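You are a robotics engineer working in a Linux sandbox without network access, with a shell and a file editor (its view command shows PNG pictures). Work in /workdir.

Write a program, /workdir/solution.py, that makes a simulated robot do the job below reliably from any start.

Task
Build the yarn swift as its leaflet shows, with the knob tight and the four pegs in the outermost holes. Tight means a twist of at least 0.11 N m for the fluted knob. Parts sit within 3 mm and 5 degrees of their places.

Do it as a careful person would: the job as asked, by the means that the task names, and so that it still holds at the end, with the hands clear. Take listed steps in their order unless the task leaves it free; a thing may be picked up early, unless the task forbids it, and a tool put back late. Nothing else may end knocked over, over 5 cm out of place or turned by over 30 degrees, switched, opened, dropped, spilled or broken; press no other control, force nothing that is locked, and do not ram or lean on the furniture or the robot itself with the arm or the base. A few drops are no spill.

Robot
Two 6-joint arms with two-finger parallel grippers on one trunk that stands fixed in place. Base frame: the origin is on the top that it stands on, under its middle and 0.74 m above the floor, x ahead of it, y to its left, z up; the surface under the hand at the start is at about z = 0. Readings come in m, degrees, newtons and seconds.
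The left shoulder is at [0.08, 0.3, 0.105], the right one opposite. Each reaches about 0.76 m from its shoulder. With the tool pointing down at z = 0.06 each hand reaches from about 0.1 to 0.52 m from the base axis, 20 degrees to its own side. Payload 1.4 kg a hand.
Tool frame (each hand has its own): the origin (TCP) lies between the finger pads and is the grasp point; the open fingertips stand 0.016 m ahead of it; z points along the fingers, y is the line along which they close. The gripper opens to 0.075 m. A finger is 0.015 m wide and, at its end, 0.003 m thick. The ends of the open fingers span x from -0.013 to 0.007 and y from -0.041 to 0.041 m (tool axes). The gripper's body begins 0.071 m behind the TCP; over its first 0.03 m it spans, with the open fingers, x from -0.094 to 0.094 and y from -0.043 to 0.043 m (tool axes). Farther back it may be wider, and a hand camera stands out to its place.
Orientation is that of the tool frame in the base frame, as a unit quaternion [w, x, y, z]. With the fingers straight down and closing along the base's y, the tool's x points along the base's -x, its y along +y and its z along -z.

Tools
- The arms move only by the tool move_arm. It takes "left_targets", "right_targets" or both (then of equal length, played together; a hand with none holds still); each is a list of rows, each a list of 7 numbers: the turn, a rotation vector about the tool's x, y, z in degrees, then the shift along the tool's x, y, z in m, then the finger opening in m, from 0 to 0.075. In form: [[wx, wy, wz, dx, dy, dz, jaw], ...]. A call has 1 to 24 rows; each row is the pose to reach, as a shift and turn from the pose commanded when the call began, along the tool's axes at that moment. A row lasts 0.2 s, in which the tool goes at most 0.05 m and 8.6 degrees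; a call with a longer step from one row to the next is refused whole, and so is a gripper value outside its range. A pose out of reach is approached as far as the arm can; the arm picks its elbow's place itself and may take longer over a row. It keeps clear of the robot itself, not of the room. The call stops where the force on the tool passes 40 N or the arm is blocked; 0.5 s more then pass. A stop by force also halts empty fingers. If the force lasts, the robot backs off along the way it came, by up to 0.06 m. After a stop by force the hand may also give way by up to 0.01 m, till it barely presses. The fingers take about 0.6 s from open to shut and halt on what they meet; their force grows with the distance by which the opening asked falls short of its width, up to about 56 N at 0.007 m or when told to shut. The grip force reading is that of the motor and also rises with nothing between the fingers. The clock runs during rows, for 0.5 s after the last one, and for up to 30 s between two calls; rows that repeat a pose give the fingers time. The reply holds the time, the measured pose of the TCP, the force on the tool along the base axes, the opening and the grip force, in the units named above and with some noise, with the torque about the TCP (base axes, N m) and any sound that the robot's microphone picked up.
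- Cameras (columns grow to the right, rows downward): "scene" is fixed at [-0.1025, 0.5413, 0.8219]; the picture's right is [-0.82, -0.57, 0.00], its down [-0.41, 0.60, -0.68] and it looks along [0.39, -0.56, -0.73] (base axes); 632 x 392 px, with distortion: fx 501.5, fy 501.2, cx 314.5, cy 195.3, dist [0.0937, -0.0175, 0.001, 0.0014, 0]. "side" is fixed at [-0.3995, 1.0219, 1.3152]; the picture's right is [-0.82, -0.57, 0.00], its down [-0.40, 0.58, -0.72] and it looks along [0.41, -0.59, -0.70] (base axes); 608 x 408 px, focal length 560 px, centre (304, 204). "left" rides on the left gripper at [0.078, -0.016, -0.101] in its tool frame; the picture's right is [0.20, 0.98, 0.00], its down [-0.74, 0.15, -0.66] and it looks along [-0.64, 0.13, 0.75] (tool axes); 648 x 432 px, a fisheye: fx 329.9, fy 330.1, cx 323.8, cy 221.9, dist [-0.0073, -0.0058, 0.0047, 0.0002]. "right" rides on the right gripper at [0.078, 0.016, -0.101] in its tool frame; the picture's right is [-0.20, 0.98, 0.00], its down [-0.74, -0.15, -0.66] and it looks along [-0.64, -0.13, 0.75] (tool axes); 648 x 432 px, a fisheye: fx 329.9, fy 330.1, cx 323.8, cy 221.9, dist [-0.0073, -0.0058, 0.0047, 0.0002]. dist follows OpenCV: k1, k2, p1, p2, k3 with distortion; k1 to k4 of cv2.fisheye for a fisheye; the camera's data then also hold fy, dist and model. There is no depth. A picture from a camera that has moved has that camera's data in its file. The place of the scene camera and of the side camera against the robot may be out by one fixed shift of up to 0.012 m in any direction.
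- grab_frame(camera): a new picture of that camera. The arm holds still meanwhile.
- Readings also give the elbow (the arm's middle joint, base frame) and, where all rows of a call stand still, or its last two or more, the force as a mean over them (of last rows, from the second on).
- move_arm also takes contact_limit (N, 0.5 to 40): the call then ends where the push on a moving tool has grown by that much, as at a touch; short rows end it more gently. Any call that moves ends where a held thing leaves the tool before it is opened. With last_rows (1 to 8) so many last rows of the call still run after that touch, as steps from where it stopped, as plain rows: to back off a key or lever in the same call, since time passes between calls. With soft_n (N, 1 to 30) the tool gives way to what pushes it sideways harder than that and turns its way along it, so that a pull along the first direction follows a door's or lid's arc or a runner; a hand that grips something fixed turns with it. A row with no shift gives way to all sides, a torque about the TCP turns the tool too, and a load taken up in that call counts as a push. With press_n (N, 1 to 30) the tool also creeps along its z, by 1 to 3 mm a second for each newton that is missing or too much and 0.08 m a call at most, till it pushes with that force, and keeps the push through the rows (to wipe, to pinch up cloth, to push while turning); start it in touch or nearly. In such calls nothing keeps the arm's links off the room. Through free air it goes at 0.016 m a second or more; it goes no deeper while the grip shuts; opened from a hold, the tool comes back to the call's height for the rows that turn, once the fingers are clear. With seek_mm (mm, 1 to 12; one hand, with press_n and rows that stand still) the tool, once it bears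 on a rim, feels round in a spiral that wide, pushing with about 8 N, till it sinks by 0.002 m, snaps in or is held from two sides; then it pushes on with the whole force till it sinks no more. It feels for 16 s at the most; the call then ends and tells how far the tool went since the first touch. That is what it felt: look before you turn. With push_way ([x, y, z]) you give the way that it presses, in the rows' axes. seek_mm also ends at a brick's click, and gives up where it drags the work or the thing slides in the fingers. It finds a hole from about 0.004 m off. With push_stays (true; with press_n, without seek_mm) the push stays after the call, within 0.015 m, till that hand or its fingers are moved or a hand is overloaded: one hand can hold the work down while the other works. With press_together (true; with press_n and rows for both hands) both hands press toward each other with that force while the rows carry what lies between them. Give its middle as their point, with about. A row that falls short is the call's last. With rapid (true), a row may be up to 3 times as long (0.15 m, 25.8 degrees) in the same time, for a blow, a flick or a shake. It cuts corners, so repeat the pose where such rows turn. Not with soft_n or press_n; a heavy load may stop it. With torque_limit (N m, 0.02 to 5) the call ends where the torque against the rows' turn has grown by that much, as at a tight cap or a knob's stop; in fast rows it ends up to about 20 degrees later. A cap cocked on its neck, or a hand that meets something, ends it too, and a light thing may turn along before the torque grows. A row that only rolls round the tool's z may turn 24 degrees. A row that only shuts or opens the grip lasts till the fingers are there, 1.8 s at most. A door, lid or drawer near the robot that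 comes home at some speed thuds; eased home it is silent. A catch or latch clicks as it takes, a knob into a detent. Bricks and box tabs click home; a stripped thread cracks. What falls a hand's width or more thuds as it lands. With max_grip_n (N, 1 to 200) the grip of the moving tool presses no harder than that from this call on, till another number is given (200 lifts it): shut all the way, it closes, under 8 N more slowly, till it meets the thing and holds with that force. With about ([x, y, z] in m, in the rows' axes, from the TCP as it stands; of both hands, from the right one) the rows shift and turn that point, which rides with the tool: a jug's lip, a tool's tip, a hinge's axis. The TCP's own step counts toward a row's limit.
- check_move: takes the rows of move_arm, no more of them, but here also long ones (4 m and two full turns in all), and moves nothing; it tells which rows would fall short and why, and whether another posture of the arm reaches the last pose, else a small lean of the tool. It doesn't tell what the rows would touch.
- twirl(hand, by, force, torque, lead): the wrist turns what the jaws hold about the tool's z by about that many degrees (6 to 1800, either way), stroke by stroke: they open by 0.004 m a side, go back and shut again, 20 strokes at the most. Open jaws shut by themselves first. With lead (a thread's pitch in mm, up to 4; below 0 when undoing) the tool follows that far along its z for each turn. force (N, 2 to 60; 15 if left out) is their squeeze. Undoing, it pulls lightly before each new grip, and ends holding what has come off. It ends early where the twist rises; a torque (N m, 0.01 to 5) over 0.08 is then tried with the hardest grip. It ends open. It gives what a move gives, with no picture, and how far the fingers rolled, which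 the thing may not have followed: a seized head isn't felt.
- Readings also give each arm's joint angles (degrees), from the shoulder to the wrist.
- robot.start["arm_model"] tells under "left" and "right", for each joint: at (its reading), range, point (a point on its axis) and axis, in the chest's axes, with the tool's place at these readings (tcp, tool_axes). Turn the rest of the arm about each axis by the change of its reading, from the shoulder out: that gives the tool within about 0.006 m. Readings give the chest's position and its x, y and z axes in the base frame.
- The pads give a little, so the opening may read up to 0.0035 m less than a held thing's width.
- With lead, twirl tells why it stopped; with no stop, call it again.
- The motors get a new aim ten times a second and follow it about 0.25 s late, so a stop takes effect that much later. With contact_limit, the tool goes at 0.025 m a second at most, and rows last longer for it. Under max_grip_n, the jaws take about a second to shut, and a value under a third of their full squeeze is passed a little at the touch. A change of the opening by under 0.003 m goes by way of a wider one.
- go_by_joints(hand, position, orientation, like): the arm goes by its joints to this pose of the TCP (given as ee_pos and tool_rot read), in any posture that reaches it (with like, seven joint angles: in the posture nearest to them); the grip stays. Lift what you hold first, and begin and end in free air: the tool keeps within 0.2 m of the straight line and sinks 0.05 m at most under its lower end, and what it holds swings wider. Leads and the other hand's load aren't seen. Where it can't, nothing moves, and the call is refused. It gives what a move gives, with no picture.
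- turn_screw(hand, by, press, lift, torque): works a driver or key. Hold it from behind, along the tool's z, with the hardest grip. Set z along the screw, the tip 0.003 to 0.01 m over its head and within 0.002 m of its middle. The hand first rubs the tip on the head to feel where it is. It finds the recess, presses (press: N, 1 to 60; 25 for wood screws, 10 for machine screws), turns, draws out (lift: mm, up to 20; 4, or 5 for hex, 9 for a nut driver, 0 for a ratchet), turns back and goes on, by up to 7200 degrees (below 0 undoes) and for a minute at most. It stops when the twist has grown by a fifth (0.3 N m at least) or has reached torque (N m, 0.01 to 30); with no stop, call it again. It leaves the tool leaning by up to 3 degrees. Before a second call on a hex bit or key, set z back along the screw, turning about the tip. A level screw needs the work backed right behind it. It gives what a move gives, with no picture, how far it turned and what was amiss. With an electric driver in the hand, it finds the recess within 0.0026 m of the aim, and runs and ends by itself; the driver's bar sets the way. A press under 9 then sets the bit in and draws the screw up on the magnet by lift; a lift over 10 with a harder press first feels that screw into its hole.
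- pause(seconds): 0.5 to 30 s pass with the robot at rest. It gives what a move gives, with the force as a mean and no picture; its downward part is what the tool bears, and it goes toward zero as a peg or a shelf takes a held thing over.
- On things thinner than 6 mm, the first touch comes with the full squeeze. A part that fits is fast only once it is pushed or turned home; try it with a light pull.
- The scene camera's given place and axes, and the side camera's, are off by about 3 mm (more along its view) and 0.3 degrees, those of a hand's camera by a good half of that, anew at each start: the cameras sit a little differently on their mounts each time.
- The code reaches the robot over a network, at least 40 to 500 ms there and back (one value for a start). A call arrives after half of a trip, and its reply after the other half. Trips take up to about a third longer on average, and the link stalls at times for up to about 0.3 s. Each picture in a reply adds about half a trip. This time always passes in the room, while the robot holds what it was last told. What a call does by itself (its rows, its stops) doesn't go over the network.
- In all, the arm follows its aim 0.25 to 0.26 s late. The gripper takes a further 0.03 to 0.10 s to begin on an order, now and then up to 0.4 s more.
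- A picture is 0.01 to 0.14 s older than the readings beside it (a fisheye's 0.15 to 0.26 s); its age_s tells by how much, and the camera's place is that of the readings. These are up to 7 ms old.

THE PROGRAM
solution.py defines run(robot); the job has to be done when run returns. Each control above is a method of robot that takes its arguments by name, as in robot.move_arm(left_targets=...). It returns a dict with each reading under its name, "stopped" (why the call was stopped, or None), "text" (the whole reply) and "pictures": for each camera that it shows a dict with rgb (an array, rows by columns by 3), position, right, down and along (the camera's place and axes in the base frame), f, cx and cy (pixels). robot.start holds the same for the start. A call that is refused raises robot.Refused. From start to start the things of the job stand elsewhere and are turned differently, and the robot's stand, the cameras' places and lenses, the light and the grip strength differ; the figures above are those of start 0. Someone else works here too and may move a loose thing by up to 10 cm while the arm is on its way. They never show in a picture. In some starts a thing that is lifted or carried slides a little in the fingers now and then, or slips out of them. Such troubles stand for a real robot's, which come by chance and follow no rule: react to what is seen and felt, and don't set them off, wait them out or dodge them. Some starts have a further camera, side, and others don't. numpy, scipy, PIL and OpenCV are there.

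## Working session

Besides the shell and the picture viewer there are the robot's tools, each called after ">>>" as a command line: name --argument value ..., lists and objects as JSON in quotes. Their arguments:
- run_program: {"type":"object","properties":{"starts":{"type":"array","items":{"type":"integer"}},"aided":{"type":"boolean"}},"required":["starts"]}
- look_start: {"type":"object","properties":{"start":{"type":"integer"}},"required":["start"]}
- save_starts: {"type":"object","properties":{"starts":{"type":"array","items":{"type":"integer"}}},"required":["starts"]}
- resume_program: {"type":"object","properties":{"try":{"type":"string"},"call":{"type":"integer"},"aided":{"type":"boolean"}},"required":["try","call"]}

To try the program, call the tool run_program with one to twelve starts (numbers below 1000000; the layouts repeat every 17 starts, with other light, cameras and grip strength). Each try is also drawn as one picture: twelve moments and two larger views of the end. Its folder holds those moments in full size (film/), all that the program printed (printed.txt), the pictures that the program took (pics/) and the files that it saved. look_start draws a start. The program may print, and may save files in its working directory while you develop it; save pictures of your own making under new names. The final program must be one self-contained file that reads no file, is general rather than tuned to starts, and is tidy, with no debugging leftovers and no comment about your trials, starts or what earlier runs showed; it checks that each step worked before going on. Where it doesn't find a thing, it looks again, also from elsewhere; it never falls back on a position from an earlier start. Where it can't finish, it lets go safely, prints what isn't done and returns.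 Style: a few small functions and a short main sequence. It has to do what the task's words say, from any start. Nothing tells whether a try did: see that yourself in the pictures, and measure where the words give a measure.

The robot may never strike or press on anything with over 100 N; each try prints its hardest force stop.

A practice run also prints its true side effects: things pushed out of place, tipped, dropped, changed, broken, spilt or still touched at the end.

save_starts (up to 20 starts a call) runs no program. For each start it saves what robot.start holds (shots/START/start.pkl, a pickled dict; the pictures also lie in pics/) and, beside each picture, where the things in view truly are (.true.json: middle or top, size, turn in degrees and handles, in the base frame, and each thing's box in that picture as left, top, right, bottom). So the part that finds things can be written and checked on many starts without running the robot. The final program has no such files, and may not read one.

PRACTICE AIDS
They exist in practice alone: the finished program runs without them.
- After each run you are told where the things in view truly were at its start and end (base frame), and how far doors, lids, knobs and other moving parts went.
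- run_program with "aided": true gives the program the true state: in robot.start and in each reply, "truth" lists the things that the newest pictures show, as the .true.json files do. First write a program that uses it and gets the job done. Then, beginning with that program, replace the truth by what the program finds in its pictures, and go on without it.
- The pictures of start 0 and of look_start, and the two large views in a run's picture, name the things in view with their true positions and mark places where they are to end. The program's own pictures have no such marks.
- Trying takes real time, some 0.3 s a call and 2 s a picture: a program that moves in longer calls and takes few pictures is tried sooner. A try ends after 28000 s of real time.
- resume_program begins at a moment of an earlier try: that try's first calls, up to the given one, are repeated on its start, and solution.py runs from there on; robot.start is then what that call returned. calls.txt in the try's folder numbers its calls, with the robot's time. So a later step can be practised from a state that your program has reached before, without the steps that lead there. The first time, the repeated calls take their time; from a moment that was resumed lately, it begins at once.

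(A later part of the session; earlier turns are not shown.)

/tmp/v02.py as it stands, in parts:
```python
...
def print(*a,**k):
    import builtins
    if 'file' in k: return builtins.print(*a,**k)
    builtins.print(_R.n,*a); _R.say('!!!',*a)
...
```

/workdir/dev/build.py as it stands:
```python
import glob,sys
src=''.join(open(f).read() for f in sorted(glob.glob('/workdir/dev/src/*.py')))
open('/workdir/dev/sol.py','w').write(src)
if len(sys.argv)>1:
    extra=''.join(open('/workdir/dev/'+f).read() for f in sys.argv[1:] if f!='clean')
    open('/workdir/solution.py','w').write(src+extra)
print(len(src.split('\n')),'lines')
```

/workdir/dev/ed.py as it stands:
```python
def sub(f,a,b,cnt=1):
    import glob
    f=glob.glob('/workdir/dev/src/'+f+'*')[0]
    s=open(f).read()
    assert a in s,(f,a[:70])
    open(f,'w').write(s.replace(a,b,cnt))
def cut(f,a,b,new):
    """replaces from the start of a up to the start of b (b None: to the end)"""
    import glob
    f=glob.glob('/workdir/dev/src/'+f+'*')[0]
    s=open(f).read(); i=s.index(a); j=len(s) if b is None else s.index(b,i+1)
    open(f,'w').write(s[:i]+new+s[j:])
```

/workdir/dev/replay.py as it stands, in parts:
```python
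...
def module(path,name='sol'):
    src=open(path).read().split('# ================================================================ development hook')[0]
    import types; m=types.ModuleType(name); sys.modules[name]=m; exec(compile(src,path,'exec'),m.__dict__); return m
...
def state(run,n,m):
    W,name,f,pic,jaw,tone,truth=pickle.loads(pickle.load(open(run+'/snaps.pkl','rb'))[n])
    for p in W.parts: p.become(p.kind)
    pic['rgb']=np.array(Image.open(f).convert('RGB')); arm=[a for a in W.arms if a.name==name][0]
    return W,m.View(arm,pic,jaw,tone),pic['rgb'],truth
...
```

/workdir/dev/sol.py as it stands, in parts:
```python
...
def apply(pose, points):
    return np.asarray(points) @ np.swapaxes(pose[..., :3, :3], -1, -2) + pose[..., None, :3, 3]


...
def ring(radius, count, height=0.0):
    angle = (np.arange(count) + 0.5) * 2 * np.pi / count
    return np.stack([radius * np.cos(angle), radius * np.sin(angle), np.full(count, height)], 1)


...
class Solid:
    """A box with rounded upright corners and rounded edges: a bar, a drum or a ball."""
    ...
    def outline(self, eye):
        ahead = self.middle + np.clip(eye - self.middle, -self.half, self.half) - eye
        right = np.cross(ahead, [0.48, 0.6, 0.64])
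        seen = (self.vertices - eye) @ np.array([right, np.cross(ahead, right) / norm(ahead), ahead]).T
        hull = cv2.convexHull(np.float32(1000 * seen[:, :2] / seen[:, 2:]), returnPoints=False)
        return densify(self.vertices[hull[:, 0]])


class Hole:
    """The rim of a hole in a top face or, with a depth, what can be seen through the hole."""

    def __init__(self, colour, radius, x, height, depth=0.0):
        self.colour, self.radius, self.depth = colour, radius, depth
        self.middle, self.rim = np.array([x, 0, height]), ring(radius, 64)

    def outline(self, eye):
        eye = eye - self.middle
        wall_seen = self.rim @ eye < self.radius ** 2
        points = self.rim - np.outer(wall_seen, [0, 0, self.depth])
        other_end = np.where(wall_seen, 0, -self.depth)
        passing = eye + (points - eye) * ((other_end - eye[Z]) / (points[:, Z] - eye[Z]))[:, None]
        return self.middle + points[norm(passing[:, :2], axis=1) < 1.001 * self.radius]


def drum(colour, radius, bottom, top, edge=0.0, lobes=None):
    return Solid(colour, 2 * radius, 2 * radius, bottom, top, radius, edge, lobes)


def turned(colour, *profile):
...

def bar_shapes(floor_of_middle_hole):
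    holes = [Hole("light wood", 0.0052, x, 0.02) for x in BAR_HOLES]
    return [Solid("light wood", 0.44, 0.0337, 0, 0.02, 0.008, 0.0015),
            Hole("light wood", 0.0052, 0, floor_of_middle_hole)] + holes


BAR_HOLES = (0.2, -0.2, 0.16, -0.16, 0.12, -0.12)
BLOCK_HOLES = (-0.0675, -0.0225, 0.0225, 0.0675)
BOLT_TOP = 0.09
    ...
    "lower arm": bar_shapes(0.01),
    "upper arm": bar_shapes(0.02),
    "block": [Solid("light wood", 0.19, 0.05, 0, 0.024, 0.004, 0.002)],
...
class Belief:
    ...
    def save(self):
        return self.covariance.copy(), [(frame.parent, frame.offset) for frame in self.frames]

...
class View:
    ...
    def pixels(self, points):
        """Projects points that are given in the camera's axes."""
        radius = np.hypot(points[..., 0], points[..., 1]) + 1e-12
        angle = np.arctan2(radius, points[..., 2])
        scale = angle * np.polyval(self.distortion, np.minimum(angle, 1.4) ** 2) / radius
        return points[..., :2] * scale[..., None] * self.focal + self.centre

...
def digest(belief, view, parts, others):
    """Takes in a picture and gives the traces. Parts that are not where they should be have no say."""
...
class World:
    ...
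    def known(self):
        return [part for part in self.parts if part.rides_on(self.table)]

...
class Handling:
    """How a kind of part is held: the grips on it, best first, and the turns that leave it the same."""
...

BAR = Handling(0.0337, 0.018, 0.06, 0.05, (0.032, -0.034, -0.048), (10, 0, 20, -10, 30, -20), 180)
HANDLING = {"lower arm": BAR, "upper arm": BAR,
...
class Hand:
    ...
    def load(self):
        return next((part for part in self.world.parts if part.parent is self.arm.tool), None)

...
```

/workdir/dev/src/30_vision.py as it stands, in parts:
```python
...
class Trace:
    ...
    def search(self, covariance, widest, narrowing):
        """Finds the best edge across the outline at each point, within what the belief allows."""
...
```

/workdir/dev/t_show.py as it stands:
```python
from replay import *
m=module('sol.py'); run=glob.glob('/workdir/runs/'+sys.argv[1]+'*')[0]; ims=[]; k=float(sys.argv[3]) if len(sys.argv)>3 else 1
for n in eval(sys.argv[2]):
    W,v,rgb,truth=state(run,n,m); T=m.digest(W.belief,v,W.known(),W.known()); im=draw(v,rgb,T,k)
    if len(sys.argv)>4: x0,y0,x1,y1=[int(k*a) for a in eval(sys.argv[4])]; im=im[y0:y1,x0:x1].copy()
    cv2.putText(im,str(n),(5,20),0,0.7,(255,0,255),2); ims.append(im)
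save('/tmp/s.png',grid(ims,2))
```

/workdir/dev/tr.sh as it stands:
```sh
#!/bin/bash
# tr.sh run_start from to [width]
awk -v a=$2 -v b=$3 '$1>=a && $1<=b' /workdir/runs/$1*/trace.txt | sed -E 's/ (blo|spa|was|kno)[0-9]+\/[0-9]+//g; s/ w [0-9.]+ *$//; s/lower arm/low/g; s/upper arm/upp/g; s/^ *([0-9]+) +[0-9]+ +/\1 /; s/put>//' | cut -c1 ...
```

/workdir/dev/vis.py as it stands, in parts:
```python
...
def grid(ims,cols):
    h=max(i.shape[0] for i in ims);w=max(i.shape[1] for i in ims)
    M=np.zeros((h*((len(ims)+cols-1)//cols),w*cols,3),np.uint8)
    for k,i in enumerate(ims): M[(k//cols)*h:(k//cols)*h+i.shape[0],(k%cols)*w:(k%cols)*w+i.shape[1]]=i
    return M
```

View /tmp/s.png

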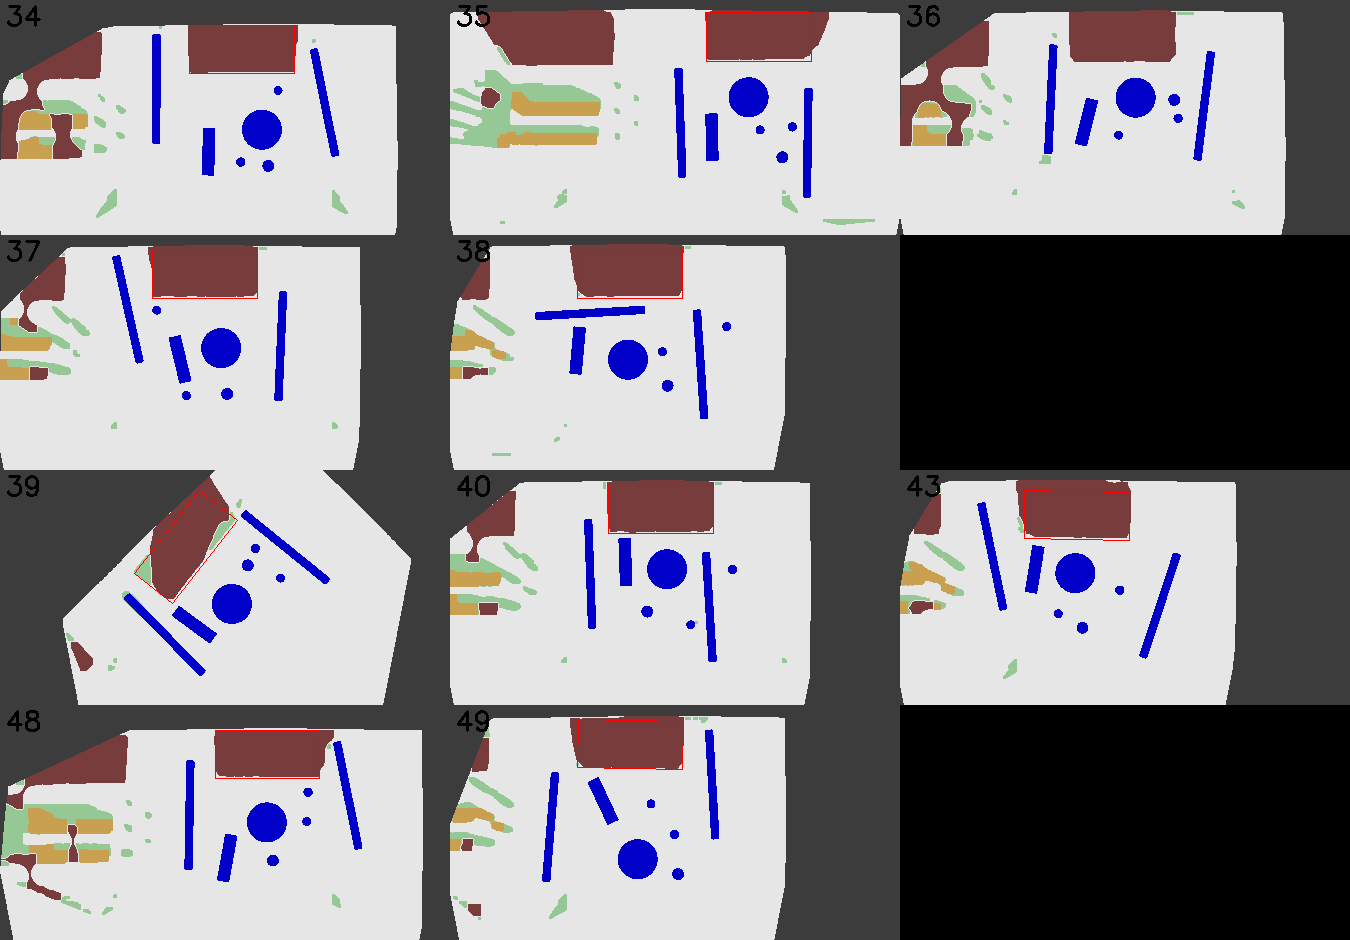

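```bash
cd /workdir/dev; for s in 37 38 40 43 35 49; do echo "== $s"; ./tr.sh 020_start$s 300 2000 260 | grep -E "LOOK (lower|check_seat)|!!!|PUT" | grep -E "peg|!!!" | sed -E 's/ (foo|low|upp|peg)[0-9]+\/[0-9]+//g; s/inhand \[[^]]*\]//' | cut -c1-190 | head -34; done
```

```text
== 37
348 === PUT peg left [206.8 128.6 50.8] posture [-50.08 0.22 0.17 24.98 25.94 0.53]
356 LOOK lower peg*71/49 guess 45 0.82  off [0.3 0.3 5.5] peg err [-0.4 1.7 -0.3] tilt 1.6/2 low err [-0.9 1.8 -0.7] tilt 1.5/0 yaw -0.2
361 LOOK check_seat peg err [-0.3 1.6 -0.8] tilt 0.1/0 low err [-0.5 1.4 -0.8] tilt 1.5/0 yaw -0.2
371 === PUT peg left [488.8 152.1 52.1] posture [-18.77 0.45 0.17 9.09 31.84 -1.51]
420 !!! the peg does not come in line with its place; trying again
421 === PUT peg left [491.8 151.0 51.1] posture [-18.69 0.45 0.17 -6.77 36.42 -0.82]
453 LOOK lower peg*84/59 guess 0 0.94  off [0.2 -0.2 15.2] peg err [-3.3 2.2 0.4] tilt 2.0/8 upp err [-0.1 0.6 -1.4] tilt 2.8/2 yaw -0.2
453 !!! the peg does not go down; trying again
454 === PUT peg left [491.5 149.8 46.6] posture [-18.32 0.45 0.16 -37.27 38.78 -0.93]
483 LOOK lower peg*80/63 guess 0 0.96  off [-0.7 1.4 16.3] peg err [-0.5 1.8 0.3] tilt 2.1/6 upp err [-0.4 1.2 -0.9] tilt 3.2/2 yaw -0.4
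483 !!! the peg does not go down; trying again
484 === PUT peg left [491.8 149.8 44.4] posture [-18.72 0.45 0.16 38.86 32.69 -3.30]
518 LOOK lower peg*78/50 guess 45 0.88  off [0.5 0.0 9.2] peg err [-6.7 -2.7 -4.5] tilt 0.7/10 upp err [-2.0 -0.1 0.1] tilt 0.8/1 yaw -0.3
523 LOOK check_seat peg err [100.8 3.4 104.2] tilt 0.8/89 upp err [-2.0 -0.1 0.1] tilt 0.8/0 yaw 0.7
523 !!! the peg does not sit in its place; trying again
531 !!! the grip on the peg is 0 mm wide; trying again
540 !!! the grip on the peg is 0 mm wide; trying again
551 !!! the grip on the peg is 0 mm wide; trying again
561 !!! the grip on the peg is 0 mm wide; trying again
570 !!! the grip on the peg is 0 mm wide; trying again
579 !!! the grip on the peg is 0 mm wide; trying again
588 !!! the grip on the peg is 0 mm wide; trying again
597 !!! the grip on the peg is 0 mm wide; trying again
606 !!! the grip on the peg is 0 mm wide; trying again
615 !!! the grip on the peg is 0 mm wide; trying again
625 !!! the grip on the peg is 0 mm wide; trying again
635 !!! the grip on the peg is 0 mm wide; trying again
644 !!! the grip on the peg is 0 mm wide; trying again
653 !!! the grip on the peg is 0 mm wide; trying again
661 !!! the grip on the peg is 0 mm wide; trying again
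663 !!! Stopped, because the peg could not be put in its place. Not done: the pegs.
664 !!! calls 664 sim 1250 real 2420
== 38
398 === PUT peg left [397.8 14.8 53.1] posture [-39.97 0.44 0.17 -4.03 24.87 -1.69]
411 LOOK lower peg*90/49 guess 0 0.98  off [0.6 0.5 3.4] peg err [2.3 -0.6 1.7] tilt 0.1/0 low err [2.2 0.1 -0.5] tilt 1.2/0 yaw -0.4
416 LOOK check_seat peg err [3.5 -1.3 -1.0] tilt 1.1/0 low err [2.5 -0.9 -0.4] tilt 0.3/0 yaw 0.1
427 === PUT peg left [198.4 362.6 48.7] posture [25.06 0.15 0.16 4.48 29.43 -1.03]
441 LOOK lower peg*75/48 guess 45 0.83  off [0.8 1.1 7.1] peg err [1.5 1.5 0.1] tilt 1.3/0 low err [2.8 1.5 -0.5] tilt 0.7/0 yaw 0.4
446 LOOK check_seat peg err [3.7 3.1 -3.0] tilt 1.4/0 low err [2.9 1.8 -0.5] tilt 0.9/0 yaw 0.4
455 === PUT peg left [122.9 93.2 52.9] posture [-73.05 0.21 0.17 11.06 26.92 -0.23]
484 LOOK lower peg*90/60 guess 0 1.00  off [-0.7 1.6 15.6] peg err [3.1 -2.5 -0.8] tilt 0.9/2 upp err [1.3 0.2 -1.6] tilt 2.9/3 yaw -0.1
484 !!! the peg does not go down; trying again
485 === PUT peg left [123.7 90.6 43.0] posture [-75.08 0.21 0.16 12.38 23.01 2.84]
500 LOOK lower peg*85/60 guess 0 1.01  off [-0.5 0.9 15.0] peg err [3.9 -3.2 -1.6] tilt 0.9/3 upp err [1.2 0.3 -1.7] tilt 2.6/2 yaw 0.0
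500 !!! the peg does not go down; trying again
501 === PUT peg left [123.8 90.3 43.7] posture [-75.39 0.21 0.16 27.91 24.10 2.31]
508 LOOK lower peg*86/60 guess 0 0.99  off [-0.8 1.1 15.2] peg err [5.5 -2.1 -2.1] tilt 1.0/3 upp err [2.4 0.7 -1.6] tilt 2.8/2 yaw 0.1
508 !!! the peg does not go down; trying again
509 === PUT peg left [125.0 90.6 43.1] posture [-74.45 0.21 0.16 -3.29 22.90 3.12]
531 LOOK lower peg*86/60 guess 0 0.99  off [-0.9 0.5 13.7] peg err [4.1 -3.5 -1.7] tilt 1.4/4 upp err [1.8 0.3 -1.9] tilt 2.4/2 yaw 0.1
531 !!! the peg does not go down; trying again
532 === PUT peg left [194.2 128.9 48.4] posture [-52.71 0.21 0.17 -9.54 24.65 2.10]
542 LOOK lower peg*86/59 guess 0 0.99  off [-0.2 0.6 14.4] peg err [4.1 -3.3 -2.1] tilt 1.4/4 upp err [1.4 0.2 -1.4] tilt 3.3/3 yaw -0.3
542 !!! the peg does not go down; trying again
543 === PUT peg left [194.6 128.0 45.9] posture [-53.70 0.21 0.16 -8.47 23.69 3.68]
561 LOOK lower peg*76/60 guess 0 0.97  off [-0.6 2.0 14.2] peg err [4.3 -3.1 -1.9] tilt 0.9/3 upp err [1.1 0.1 -1.1] tilt 3.2/3 yaw -0.2
561 !!! the peg does not go down; trying again
562 === PUT peg left [377.3 48.8 50.7] posture [-39.04 0.40 0.17 -22.73 22.33 3.39]
571 !!! a pose is out of the left arm's reach; trying again
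572 === PUT peg left [267.1 394.7 9.1] posture [24.43 0.22 0.14 0.95 11.40 -3.13]
589 LOOK lower peg*85/50 guess 0 0.95  off [-1.4 -0.8 6.9] peg err [4.0 1.6 -1.3] tilt 0.2/2 block err [1.0 -0.1 -0.0] tilt 0.1/0
594 LOOK check_seat peg err [2.6 0.6 -2.7] tilt 1.7/0 block err [1.6 -0.1 -0.0] tilt 0.1/0
603 === PUT peg left [125.3 89.9 53.7] posture [-72.93 0.22 0.17 -3.37 27.19 1.02]
622 LOOK lower peg*85/60 guess 0 0.98  off [-0.8 0.3 13.7] peg err [2.1 -2.7 0.1] tilt 1.2/2 upp err [1.9 -0.3 -1.6] tilt 2.6/2 yaw -0.3
622 !!! the peg does not go down; trying again
623 === PUT peg left [125.5 87.5 45.8] posture [-74.58 0.22 0.16 27.65 24.04 1.46]
636 LOOK lower peg*88/59 guess 0 0.99  off [-1.4 1.4 15.9] peg err [4.0 -2.0 -1.3] tilt 1.2/3 upp err [1.9 0.6 -1.5] tilt 3.0/2 yaw 0.5
== 40
404 === PUT peg left [223.8 135.7 52.4] posture [-45.88 0.23 0.17 17.66 25.78 1.59]
427 LOOK lower peg*77/50 guess 45 0.87  off [-0.3 0.1 7.4] peg err [2.4 -2.3 -0.6] tilt 1.8/3 low err [1.0 0.1 -0.7] tilt 1.7/0 yaw -0.1
432 LOOK check_seat peg err [1.4 -0.9 -0.3] tilt 1.2/0 low err [0.4 0.3 -0.7] tilt 1.6/0 yaw 0.7
442 === PUT peg left [239.1 -147.2 53.6] posture [-68.25 0.48 0.17 9.87 31.38 0.66]
453 LOOK lower peg*95/61 guess 0 1.07  off [-0.7 1.6 16.9] peg err [1.1 -0.6 1.5] tilt 0.3/1 upp err [2.2 -1.4 -1.2] tilt 3.3/3 yaw 0.0
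453 !!! the peg does not go down; trying again
454 === PUT peg left [240.9 -148.7 41.9] posture [-68.87 0.48 0.16 24.22 32.25 4.36]
466 LOOK lower peg*84/62 guess 0 1.05  off [2.2 0.0 15.9] peg err [0.9 -0.5 0.9] tilt 0.6/4 upp err [2.5 -1.2 -1.2] tilt 2.8/3 yaw 0.3
466 !!! the peg does not go down; trying again
467 === PUT peg left [241.7 -149.2 44.2] posture [-68.57 0.48 0.16 -20.73 32.42 3.88]
483 LOOK lower peg*90/63 guess 0 1.05  off [0.3 -0.7 13.7] peg err [2.4 -3.1 1.0] tilt 1.3/3 upp err [3.0 -1.3 -1.2] tilt 1.3/1 yaw 0.1
483 !!! the peg does not go down; trying again
484 === PUT peg left [241.5 -149.1 49.7] posture [-68.57 0.48 0.17 25.44 33.21 1.88]
510 LOOK lower peg*94/49 guess 0 1.02  off [0.6 -0.3 6.2] peg err [4.7 -3.8 -1.0] tilt 1.0/4 upp err [0.8 -1.0 -0.5] tilt 1.5/0 yaw -0.0
515 LOOK check_seat peg err [3.2 -2.5 0.1] tilt 1.0/0 upp err [2.1 -1.3 -0.5] tilt 1.5/0 yaw 0.5
524 === PUT peg left [509.2 147.6 53.1] posture [-18.62 0.47 0.17 -8.49 31.63 -0.61]
542 LOOK lower peg*93/50 guess 0 1.01  off [0.4 0.8 5.0] peg err [1.9 -0.5 1.1] tilt 0.8/1 upp err [2.8 -2.5 -0.5] tilt 1.5/0 yaw 0.1
547 LOOK check_seat peg err [4.2 -1.7 -1.3] tilt 1.3/0 upp err [3.0 -1.6 -0.5] tilt 1.3/0 yaw -0.3
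558 === PUT peg left [288.6 84.7 52.2] posture [-43.86 0.31 0.17 13.69 21.06 1.89]
576 LOOK lower peg*100/17 guess 45 0.88  off [15.0 5.0 6.8] peg err [9.1 -4.2 0.9] tilt 8.7/2 low err [1.6 -0.0 -0.6] tilt 1.5/0 yaw -0.5
581 LOOK check_seat peg err [1.2 -0.7 -0.1] tilt 1.5/0 low err [1.8 -0.8 -0.6] tilt 1.5/0 yaw -0.2
593 === PUT peg right [519.9 -134.4 53.4] posture [19.73 0.49 0.17 13.80 32.37 -0.79]
604 LOOK lower peg*90/50 guess 0 0.97  off [0.4 0.3 5.2] peg err [2.7 -1.0 -0.1] tilt 1.1/3 low err [1.2 -1.0 -0.3] tilt 1.3/0 yaw -0.0
609 LOOK check_seat peg err [1.7 -0.9 -1.0] tilt 0.3/0 low err [0.5 -2.0 -0.2] tilt 1.5/0 yaw 0.2
609 !!! The yarn swift is built.
610 !!! calls 610 sim 1341 real 2707
== 43
305 LOOK lower upp*97/89 guess 0 1.07  off [-2.0 1.3 34.3] upp err [-0.3 -2.4 -0.8] tilt 2.4/2 yaw -0.3 low err [0.5 -3.9 -1.2] tilt 2.0/0 yaw -0.1
307 !!! the upp does not go down; trying again
323 LOOK lower upp*96/89 guess 0 1.07  off [-3.6 -2.3 34.6] upp err [-0.4 -2.9 -0.4] tilt 2.2/3 yaw 0.1 low err [-0.5 -4.2 -1.2] tilt 2.0/0 yaw 0.1
324 !!! the upp does not go down; trying again
341 !!! the upp does not come in line with its place; trying again
356 LOOK lower upp*97/90 guess 0 1.07  off [-1.5 -0.2 32.4] upp err [-0.2 -2.9 -0.7] tilt 2.0/3 yaw 0.0 low err [-0.4 -4.5 -1.2] tilt 1.8/0 yaw 0.1
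358 !!! the upp does not go down; trying again
368 LOOK check_seat upp err [-0.6 -1.9 0.1] tilt 0.0/0 yaw -0.6
394 LOOK lower upp*76/120 guess 45 0.88  off [-1.2 -1.1 34.2] upp err [-0.7 -3.5 -0.5] tilt 1.6/2 yaw -0.5 low err [0.3 -3.8 -0.8] tilt 1.5/0 yaw 0.4
396 !!! the upp does not go down; trying again
397 !!! Stopped, because the upp could not be put in its place. Not done: the upp, the washer, the knob, tightening the knob, the pegs.
408 !!! calls 408 sim 752 real 1673
== 35
304 !!! the upp does not go down; trying again
313 !!! the upp does not go down; trying again
324 LOOK check_seat upp err [-0.0 -0.3 -0.0] tilt 0.0/0 yaw 0.1
334 !!! Stopped, because the upp could not be put in its place. Not done: the upp, the washer, the knob, tightening the knob, the pegs.
344 !!! calls 344 sim 560 real 1236
== 49
358 === PUT peg left [-16.8 176.2 51.9] posture [-122.06 0.14 0.17 10.20 26.21 0.45]
384 !!! the peg does not come in line with its place; trying again
385 === PUT peg left [-17.6 175.3 50.0] posture [-122.66 0.15 0.16 10.51 26.52 1.24]
393 LOOK lower peg*88/48 guess 0 0.97  off [-0.2 -1.0 5.9] peg err [-4.3 1.3 -0.3] tilt 0.6/1 low err [-3.6 1.9 -1.0] tilt 1.0/0 yaw 0.7
398 LOOK check_seat peg err [-4.5 0.3 -3.1] tilt 2.1/0 low err [-4.1 2.6 -0.9] tilt 0.7/0 yaw 0.1
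409 === PUT peg left [159.6 -45.4 50.8] posture [-74.03 0.36 0.16 23.23 20.68 -0.35]
417 LOOK lower peg*92/50 guess 0 1.00  off [0.3 0.7 4.5] peg err [-3.7 2.3 0.8] tilt 0.6/0 upp err [-5.2 2.1 -1.2] tilt 0.2/0 yaw 0.9
422 LOOK check_seat peg err [-3.4 1.4 -1.3] tilt 1.3/0 upp err [-5.3 2.1 -1.2] tilt 0.2/0 yaw -0.1
433 === PUT peg left [202.3 352.3 51.8] posture [20.26 0.15 0.17 4.32 29.83 -0.54]
444 LOOK lower peg*81/48 guess 45 0.90  off [-1.1 1.1 5.6] peg err [-4.7 3.1 -0.9] tilt 1.0/0 upp err [-2.9 3.3 -1.6] tilt 0.5/0 yaw 0.7
449 LOOK check_seat peg err [-2.2 4.4 -4.2] tilt 1.1/0 upp err [-5.0 3.1 -1.6] tilt 0.7/0 yaw -0.3
459 === PUT peg left [379.0 129.2 53.3] posture [-27.78 0.36 0.17 6.35 21.63 -2.03]
476 LOOK lower peg*87/49 guess 0 0.96  off [-0.7 -0.1 3.3] peg err [-3.7 3.1 1.4] tilt 0.6/1 low err [-5.0 3.5 -1.4] tilt 0.9/0 yaw -0.4
481 LOOK check_seat peg err [-3.6 3.6 -1.0] tilt 1.0/0 low err [-4.5 3.0 -1.3] tilt 0.8/0 yaw -0.2
481 !!! The yarn swift is built.
482 !!! calls 482 sim 941 real 1822
```

```bash
cd /workdir/dev; export OMP_NUM_THREADS=1 OPENBLAS_NUM_THREADS=1; (python replay.py ../runs/020_start40 versions/v02.py > /tmp/r40.txt 2>&1 &) ; ./tr.sh 020_start38 455 532 | grep LOOK | cut -c1-200; cat > t_z.py <<'E'
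"""zoom on the tip of the held peg"""
from replay import *
m=module('sol.py'); run=glob.glob('/workdir/runs/'+sys.argv[1]+'*')[0]; ims=[]
for n in eval(sys.argv[2]):
    W,v,rgb,truth=state(run,n,m); T=m.digest(W.belief,v,W.known(),W.known())
    peg=[p for p in W.pegs if p.parent is v.arm.tool][0]
    u=v.pixels(m.apply(m.inv(v.arm.camera.pose)@peg.pose,[[0,0,0.0]]))[0]; k=5
    x0,y0=int(u[0])-32,max(int(u[1])-26,0)
    a=cv2.resize(rgb,None,fx=k,fy=k,interpolation=cv2.INTER_CUBIC)[k*y0:k*(y0+60),k*x0:k*(x0+64)].copy()
    a=np.uint8(255*np.clip(a/np.percentile(a,99),0,1)**0.7)
    cv2.putText(a,str(n),(5,20),0,0.7,(255,0,255),2); ims.append(a)
save('/tmp/s.png',grid(ims,4))
E
python t_z.py 020_start38 "[409,411,439,441,465,477,484,500,508,531,542,561]"
```

```text
455 LOOK pick foo100/16 low95/71 upp100/65 peg69/13 peg73/63 peg96/27 peg*85/60 guess 45 0.84 inhand [49.8 -0.2 103.6] peg err [-3.4 0.9 0.9] tilt 5.4/0
458 LOOK align foo97/39 low92/55 upp100/93 peg100/54 peg*100/60 guess 3 0.96 inhand [40.3 0.7 108.3] off [3.2 -8.6 33.3] peg err [1.5 -0.4 0.1] tilt 6.6/7 upp err [1.2 -0.1 -0.6] tilt 1.0/0 yaw 0.4
465 LOOK align foo91/40 low92/55 upp100/87 peg100/47 peg*90/60 guess 0 1.00 inhand [39.8 0.8 109.1] off [-1.5 0.2 18.2] peg err [2.3 -1.9 -0.8] tilt 0.5/1 upp err [1.5 0.7 -0.7] tilt 0.9/0 yaw 0.6
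472 LOOK align foo91/40 low94/55 upp99/86 peg100/46 peg*88/61 guess 0 0.98 inhand [39.7 0.9 109.6] off [-0.8 0.5 17.9] peg err [2.5 -2.4 -0.3] tilt 0.5/1 upp err [1.4 0.6 -0.7] tilt 0.9/0 yaw 0.6
477 LOOK align foo91/40 low97/55 upp100/86 peg100/46 peg*90/60 guess 0 0.99 inhand [39.6 1.0 110.0] off [-0.5 0.7 18.6] peg err [2.8 -2.2 -0.6] tilt 0.5/2 upp err [1.6 0.1 -0.7] tilt 0.9/0 yaw 0.5
482 LOOK align foo89/40 low97/55 upp98/87 peg100/46 peg*92/61 guess 0 1.01 inhand [39.8 1.0 110.2] off [-0.5 -0.2 19.3] peg err [2.7 -2.4 -0.9] tilt 0.9/2 upp err [1.5 0.1 -0.7] tilt 1.0/0 yaw 0.4
484 LOOK lower foo87/40 low98/55 upp99/84 peg63/45 peg*90/60 guess 0 1.00 inhand [39.8 0.9 110.4] off [-0.7 1.6 15.6] peg err [3.1 -2.5 -0.8] tilt 0.9/2 upp err [1.3 0.2 -1.6] tilt 2.9/3 yaw -0.1
487 LOOK align foo87/40 low93/55 upp98/88 peg100/54 peg*88/60 guess 0 0.97 inhand [40.2 0.8 110.4] off [-1.1 -0.7 22.8] peg err [3.1 -2.3 -1.5] tilt 2.5/4 upp err [1.2 -0.0 -0.7] tilt 1.1/0 yaw -0.4
494 LOOK align foo89/40 low97/55 upp100/86 peg100/47 peg*92/60 guess 0 1.01 inhand [40.2 0.9 110.5] off [-1.4 -0.4 19.5] peg err [3.7 -2.9 -1.8] tilt 1.1/3 upp err [1.7 1.0 -0.8] tilt 1.1/0 yaw -0.2
498 LOOK align foo92/40 low95/55 upp100/85 peg100/46 peg*89/60 guess 0 0.98 inhand [40.1 1.0 110.7] off [-0.2 0.4 18.4] peg err [4.3 -3.3 -2.0] tilt 0.9/3 upp err [1.6 0.5 -0.8] tilt 1.1/0 yaw -0.2
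500 LOOK lower foo89/40 low98/55 upp100/87 peg85/44 peg*85/60 guess 0 1.01 inhand [40.0 0.9 110.8] off [-0.5 0.9 15.0] peg err [3.9 -3.2 -1.6] tilt 0.9/3 upp err [1.2 0.3 -1.7] tilt 2.6/2 yaw 0.0
503 LOOK align foo91/40 low99/65 upp96/100 peg*85/60 guess 0 0.95 inhand [40.0 0.9 110.8] off [0.0 -2.4 24.4] peg err [4.0 -2.5 -2.2] tilt 2.7/4 upp err [1.5 0.1 -0.7] tilt 1.1/0 yaw -0.3
506 LOOK align foo92/40 low98/64 upp98/96 peg*90/60 guess 0 0.99 inhand [40.0 0.9 110.9] off [-0.6 -0.0 18.7] peg err [5.3 -2.0 -1.9] tilt 1.0/3 upp err [2.0 0.6 -0.7] tilt 1.1/0 yaw -0.2
508 LOOK lower foo88/40 low97/63 upp96/96 peg*86/60 guess 0 0.99 inhand [40.0 0.8 110.9] off [-0.8 1.1 15.2] peg err [5.5 -2.1 -2.1] tilt 1.0/3 upp err [2.4 0.7 -1.6] tilt 2.8/2 yaw 0.1
511 LOOK align foo100/24 low97/56 upp99/81 peg100/54 peg*86/60 guess 0 0.96 inhand [40.3 0.7 110.9] off [-0.3 0.6 23.8] peg err [3.2 -3.2 -1.7] tilt 2.9/4 upp err [2.1 0.4 -0.6] tilt 1.2/0 yaw -0.1
516 LOOK align foo100/26 low98/56 upp98/81 peg100/55 peg*87/60 guess 0 0.97 inhand [40.3 0.8 110.9] off [-0.7 0.0 18.9] peg err [3.6 -3.2 -1.4] tilt 1.3/3 upp err [2.4 0.3 -0.6] tilt 1.3/0 yaw -0.1
522 LOOK align foo100/26 low99/56 upp98/81 peg100/55 peg*86/60 guess 0 0.94 inhand [40.1 0.9 111.1] off [-0.9 0.1 19.2] peg err [3.5 -4.2 -1.2] tilt 1.3/3 upp err [2.2 0.1 -0.7] tilt 1.4/0 yaw -0.1
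524 LOOK align foo100/26 low97/56 upp98/81 peg100/55 peg*86/60 guess 0 0.96 inhand [40.1 0.9 111.1] off [-0.8 0.4 19.2] peg err [3.5 -4.0 -1.2] tilt 1.4/3 upp err [2.3 -0.0 -0.7] tilt 1.4/0 yaw -0.1
529 LOOK align foo100/25 low98/56 upp98/81 peg100/55 peg*90/60 guess 0 0.99 inhand [40.4 0.7 111.0] off [0.1 -0.2 18.9] peg err [2.5 -4.4 -1.1] tilt 1.4/3 upp err [2.0 -0.8 -0.7] tilt 1.5/0 yaw -0.3
531 LOOK lower foo100/28 low99/57 upp99/80 peg93/55 peg*86/60 guess 0 0.99 inhand [40.3 0.7 111.0] off [-0.9 0.5 13.7] peg err [4.1 -3.5 -1.7] tilt 1.4/4 upp err [1.8 0.3 -1.9] tilt 2.4/2 yaw 0.1
```

View /tmp/s.png

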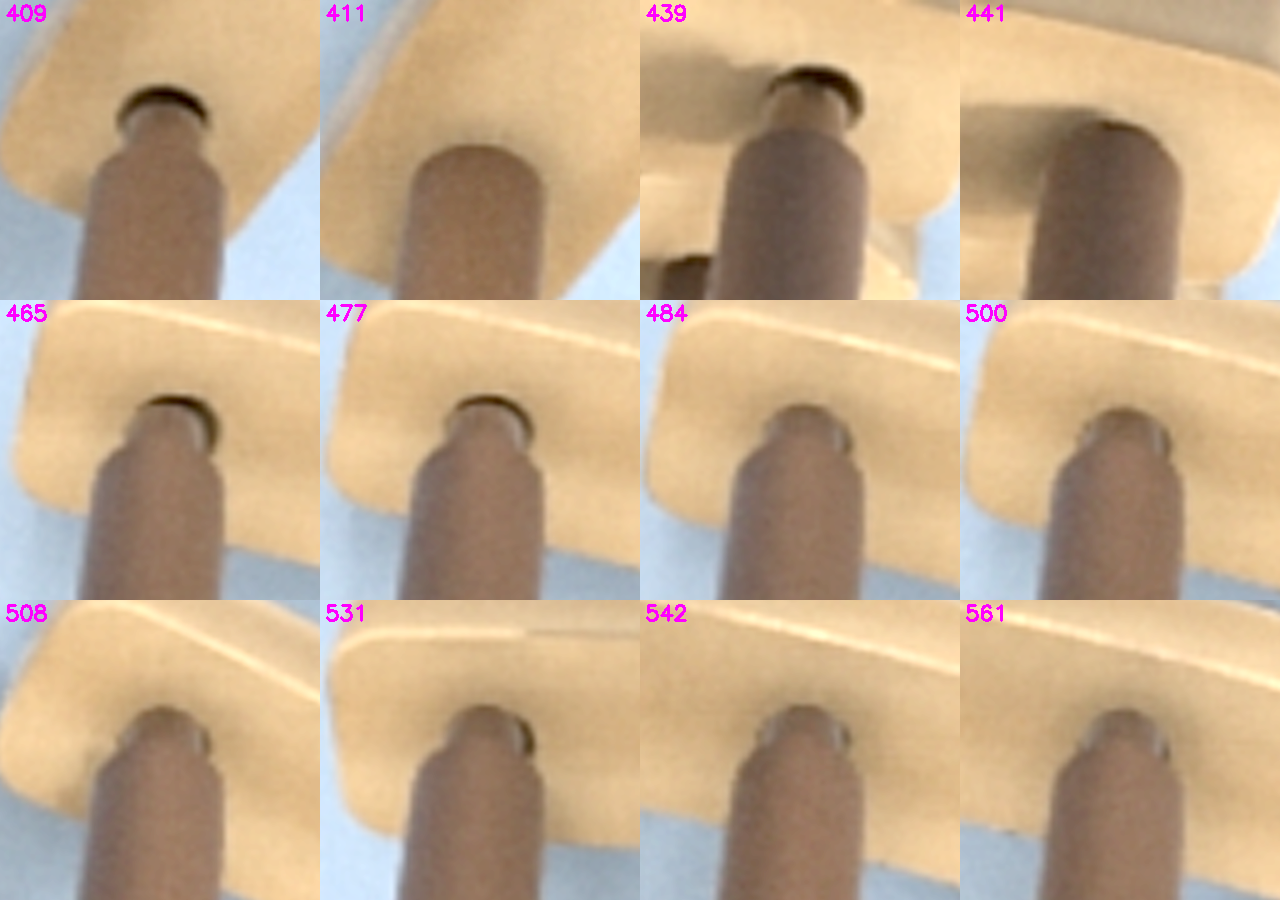

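```bash
cd /workdir/dev; export OMP_NUM_THREADS=1 OPENBLAS_NUM_THREADS=1; cat > t_sl.py <<'E'
import re,glob,sys,numpy as np
for run in sorted(glob.glob('/workdir/runs/'+sys.argv[1]+'*')):
    prev=None; out=[]
    for l in open(run+'/trace.txt'):
        if '=== PICK' in l: prev=None
        g=re.search(r'(\w+)\*(\d+)/\d+.*guess (\d+) .*inhand \[([^\]]*)\]',l)
        if g:
            p=np.array(g[4].split(),float)
            if prev is not None and np.linalg.norm(p-prev)>1.2: out.append('%s@%s%s'%(g[1],l.split()[0],np.round(p-prev,1)))
            prev=p
    print(run[-7:],' '.join(out))
E
python t_sl.py 020; python - <<'E'
import pickle
st,log=pickle.load(open('/workdir/runs/020_start38/log.pkl','rb'))
r=log[400][2]; print({k:v for k,v in r.items() if k.startswith('left')}); print(log[399][2]['pictures']); print([t for t in r['truth'] if 'peg' in t['name']][:1])
E
```

```text
start34 upp@151[-4.3  2.8  8.2] upp@153[ 1.3 -0.7  1.4] upp@155[ 0.8 -1.2 -0.4] upp@157[-2.5 -1.1  5.6] upp@167[ 2.8 -0.1  5.9] upp@359[2.4 0.  6.4]
start35 low@91[0.  0.  3.6] upp@201[ 0.5 -0.1  2.6] upp@248[-0.5 -0.2  7.2] upp@271[0.9 0.1 2.1]
start36 low@172[1.2 0.1 1.2] low@190[-3.4 -1.7 -1.3] low@263[ 4.1 -0.1  6.1]
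start37 upp@147[ 0.1  0.1 -1.9] peg@401[ 0.5 -0.5 -5.1] peg@408[ 4.  -0.2  2.3] peg@415[ 1.4 -0.2 -0.6] peg@456[-8.9  1.   5.4] peg@470[ 3.6 -0.3 -2.2] peg@493[ 1.4  0.1 -0.8] peg@507[ 6.3 -0.8  0.2] peg@510[ 2.6 -0.4 -2. ] peg@513[ 1.2 -0.2 -0.9] peg@516[ 1.  -0.1 -0.9]
start38 upp@105[ 0.1  0.1 -3.8] upp@146[-0.3 -0.2 -3.7] upp@200[ 0.3  0.  -2.8] peg@458[-9.5  0.9  4.7] peg@564[-4.9  3.2  2.3] peg@571[-15.8   3.6  11. ] peg@575[ 16.5  -4.8 -11.9] peg@579[ 6.4 -2.4 -3.3] peg@584[-1.1  0.2  0.7] peg@606[-10.4   1.6   6.2]
start39 
start40 upp@185[-0.2  0.1 -1.8] peg@416[ 2.5 -0.5 -0.9] peg@453[ 1.2 -0.4 -0.6] peg@459[ 1.4  0.  -0.6] peg@469[-5.1  0.5  3.4] peg@576[-15.1   1.3   5. ]
start43 upp@156[ 0.1  0.  -1.6] upp@171[ 0.1  0.  -1.8] upp@204[ 0.3 -0.1  3.6] upp@222[ 0.7  0.  -3.4] upp@238[ 0.6 -0.1 -2.2] upp@254[-0.1 -0.1  5.3] upp@273[ 0.3  0.1 -1.6]
start48 low@115[ 5.7 -0.4  5.6] low@156[-0.6  0.  -2. ] low@182[2.3 0.  1.4]
start49 
{'left_ee_pos': [0.3953, 0.018, 0.1888], 'left_tool_rot': [0.188, 0.38, 0.9, -0.099], 'left_wrist_force': [2.5, -0.9, 1.9], 'left_mean force': [4.04, -2.76, 2.58], 'left_wrist_torque': [0.0, 0.04, -0.01], 'left_gripper_width': 0.0195, 'left_grip_force': 59.9, 'left_joint angles': [38.8, 28.0, 0.0, 55.5, 72.5, 85.1, -5.9], 'left_elbow': [0.172, 0.2099, 0.3379], "left joints allow a turn about the tool's z of": [110.0, -130.0]}
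{'left': {'position': array([0.3084, 0.0914, 0.2653]), 'right': array([ 0.5751,  0.8082, -0.1273]), 'down': array([ 0.4134, -0.1527,  0.8977]), 'along': array([ 0.706 , -0.5688, -0.4219]), 'f': 329.9, 'cx': 323.8, 'cy': 221.9, 'fy': 330.1, 'dist': array([-0.0073, -0.0058,  0.0047,  0.0002]), 'model': 'fisheye', 'age_s': 0.177}}
[{'name': 'swift peg', 'centre': [0.266, 0.394, 0.072], 'size': [0.021, 0.021, 0.125], 'yaw': -95.0, 'tilt': 0, 'foot_top_z': [0.009, 0.134]}]
```

```bash
cd /workdir/dev; export OMP_NUM_THREADS=1 OPENBLAS_NUM_THREADS=1; python - <<'E'
from ed import *
sub('10','''        ahead = self.middle + np.clip(eye - self.middle, -self.half, self.half) - eye
''','''        ahead = self.middle + np.clip(eye - self.middle, -self.half, self.half) - eye + 1e-9
''')
cut('10','class Hole:','def drum(','''class Hole:
    """The rim of a hole in a top face or in the floor of a notch; with a depth, what is seen through the hole."""

    def __init__(self, colour, radius, x, height, depth=0.0, notch=0.0):
        self.colour, self.radius, self.depth, self.notch = colour, radius, depth, notch
        self.middle, self.rim = np.array([x, 0, height]), ring(radius, 64)

    def outline(self, eye):
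        def sight_lines_at(height):
            return eye + (points - eye) * ((height - eye[Z]) / (points[:, Z] - eye[Z]))[:, None]

        eye = eye - self.middle
        wall_seen = self.rim @ eye < self.radius ** 2
        points = self.rim - np.outer(wall_seen, [0, 0, self.depth])
        seen = norm(sight_lines_at(np.where(wall_seen, 0, -self.depth))[:, :2], axis=1) < 1.001 * self.radius
        seen &= abs(sight_lines_at(self.notch)[:, X]) < BAR_WIDTH / 2
        return self.middle + points[seen & (eye[Z] > 0.37 * norm(eye))]


''')
cut('10','def bar_shapes(','BLOCK_HOLES','''def bar_shapes(notch):
    holes = [Hole("light wood", 0.0052, x, 0.02) for x in BAR_HOLES]
    return [Solid("light wood", 0.44, BAR_WIDTH, 0, 0.02, 0.008, 0.0015),
            Hole("light wood", 0.0052, 0, 0.02 - notch, notch=notch)] + holes


BAR_WIDTH, BAR_HOLES = 0.0337, (0.2, -0.2, 0.16, -0.16, 0.12, -0.12)
''')
sub('10','"upper arm": bar_shapes(0.02)','"upper arm": bar_shapes(0.0)')
sub('50','BAR = Handling(0.0337,','BAR = Handling(BAR_WIDTH,')
E
python build.py; python t_show.py 020_start38 "[398,455,477,484]" 2 "(160,0,480,330)"; cat /tmp/r40.txt
```

```text
1693 lines
versions/v02.py:171: RuntimeWarning: invalid value encountered in divide
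  seen = (self.vertices - eye) @ np.array([right, np.cross(ahead, right) / norm(ahead), ahead]).T
versions/v02.py:172: RuntimeWarning: invalid value encountered in divide
  hull = cv2.convexHull(np.float32(1000 * seen[:, :2] / seen[:, 2:]), returnPoints=False)
the lower arm does not go down; trying again
the lower arm does not go down; trying again
the lower arm does not go down; trying again
the upper arm does not go down; trying again
the upper arm does not go down; trying again
the upper arm does not go down; trying again
the upper arm does not go down; trying again
the peg does not go down; trying again
the peg does not go down; trying again
the peg does not go down; trying again
The yarn swift is built.
163
```

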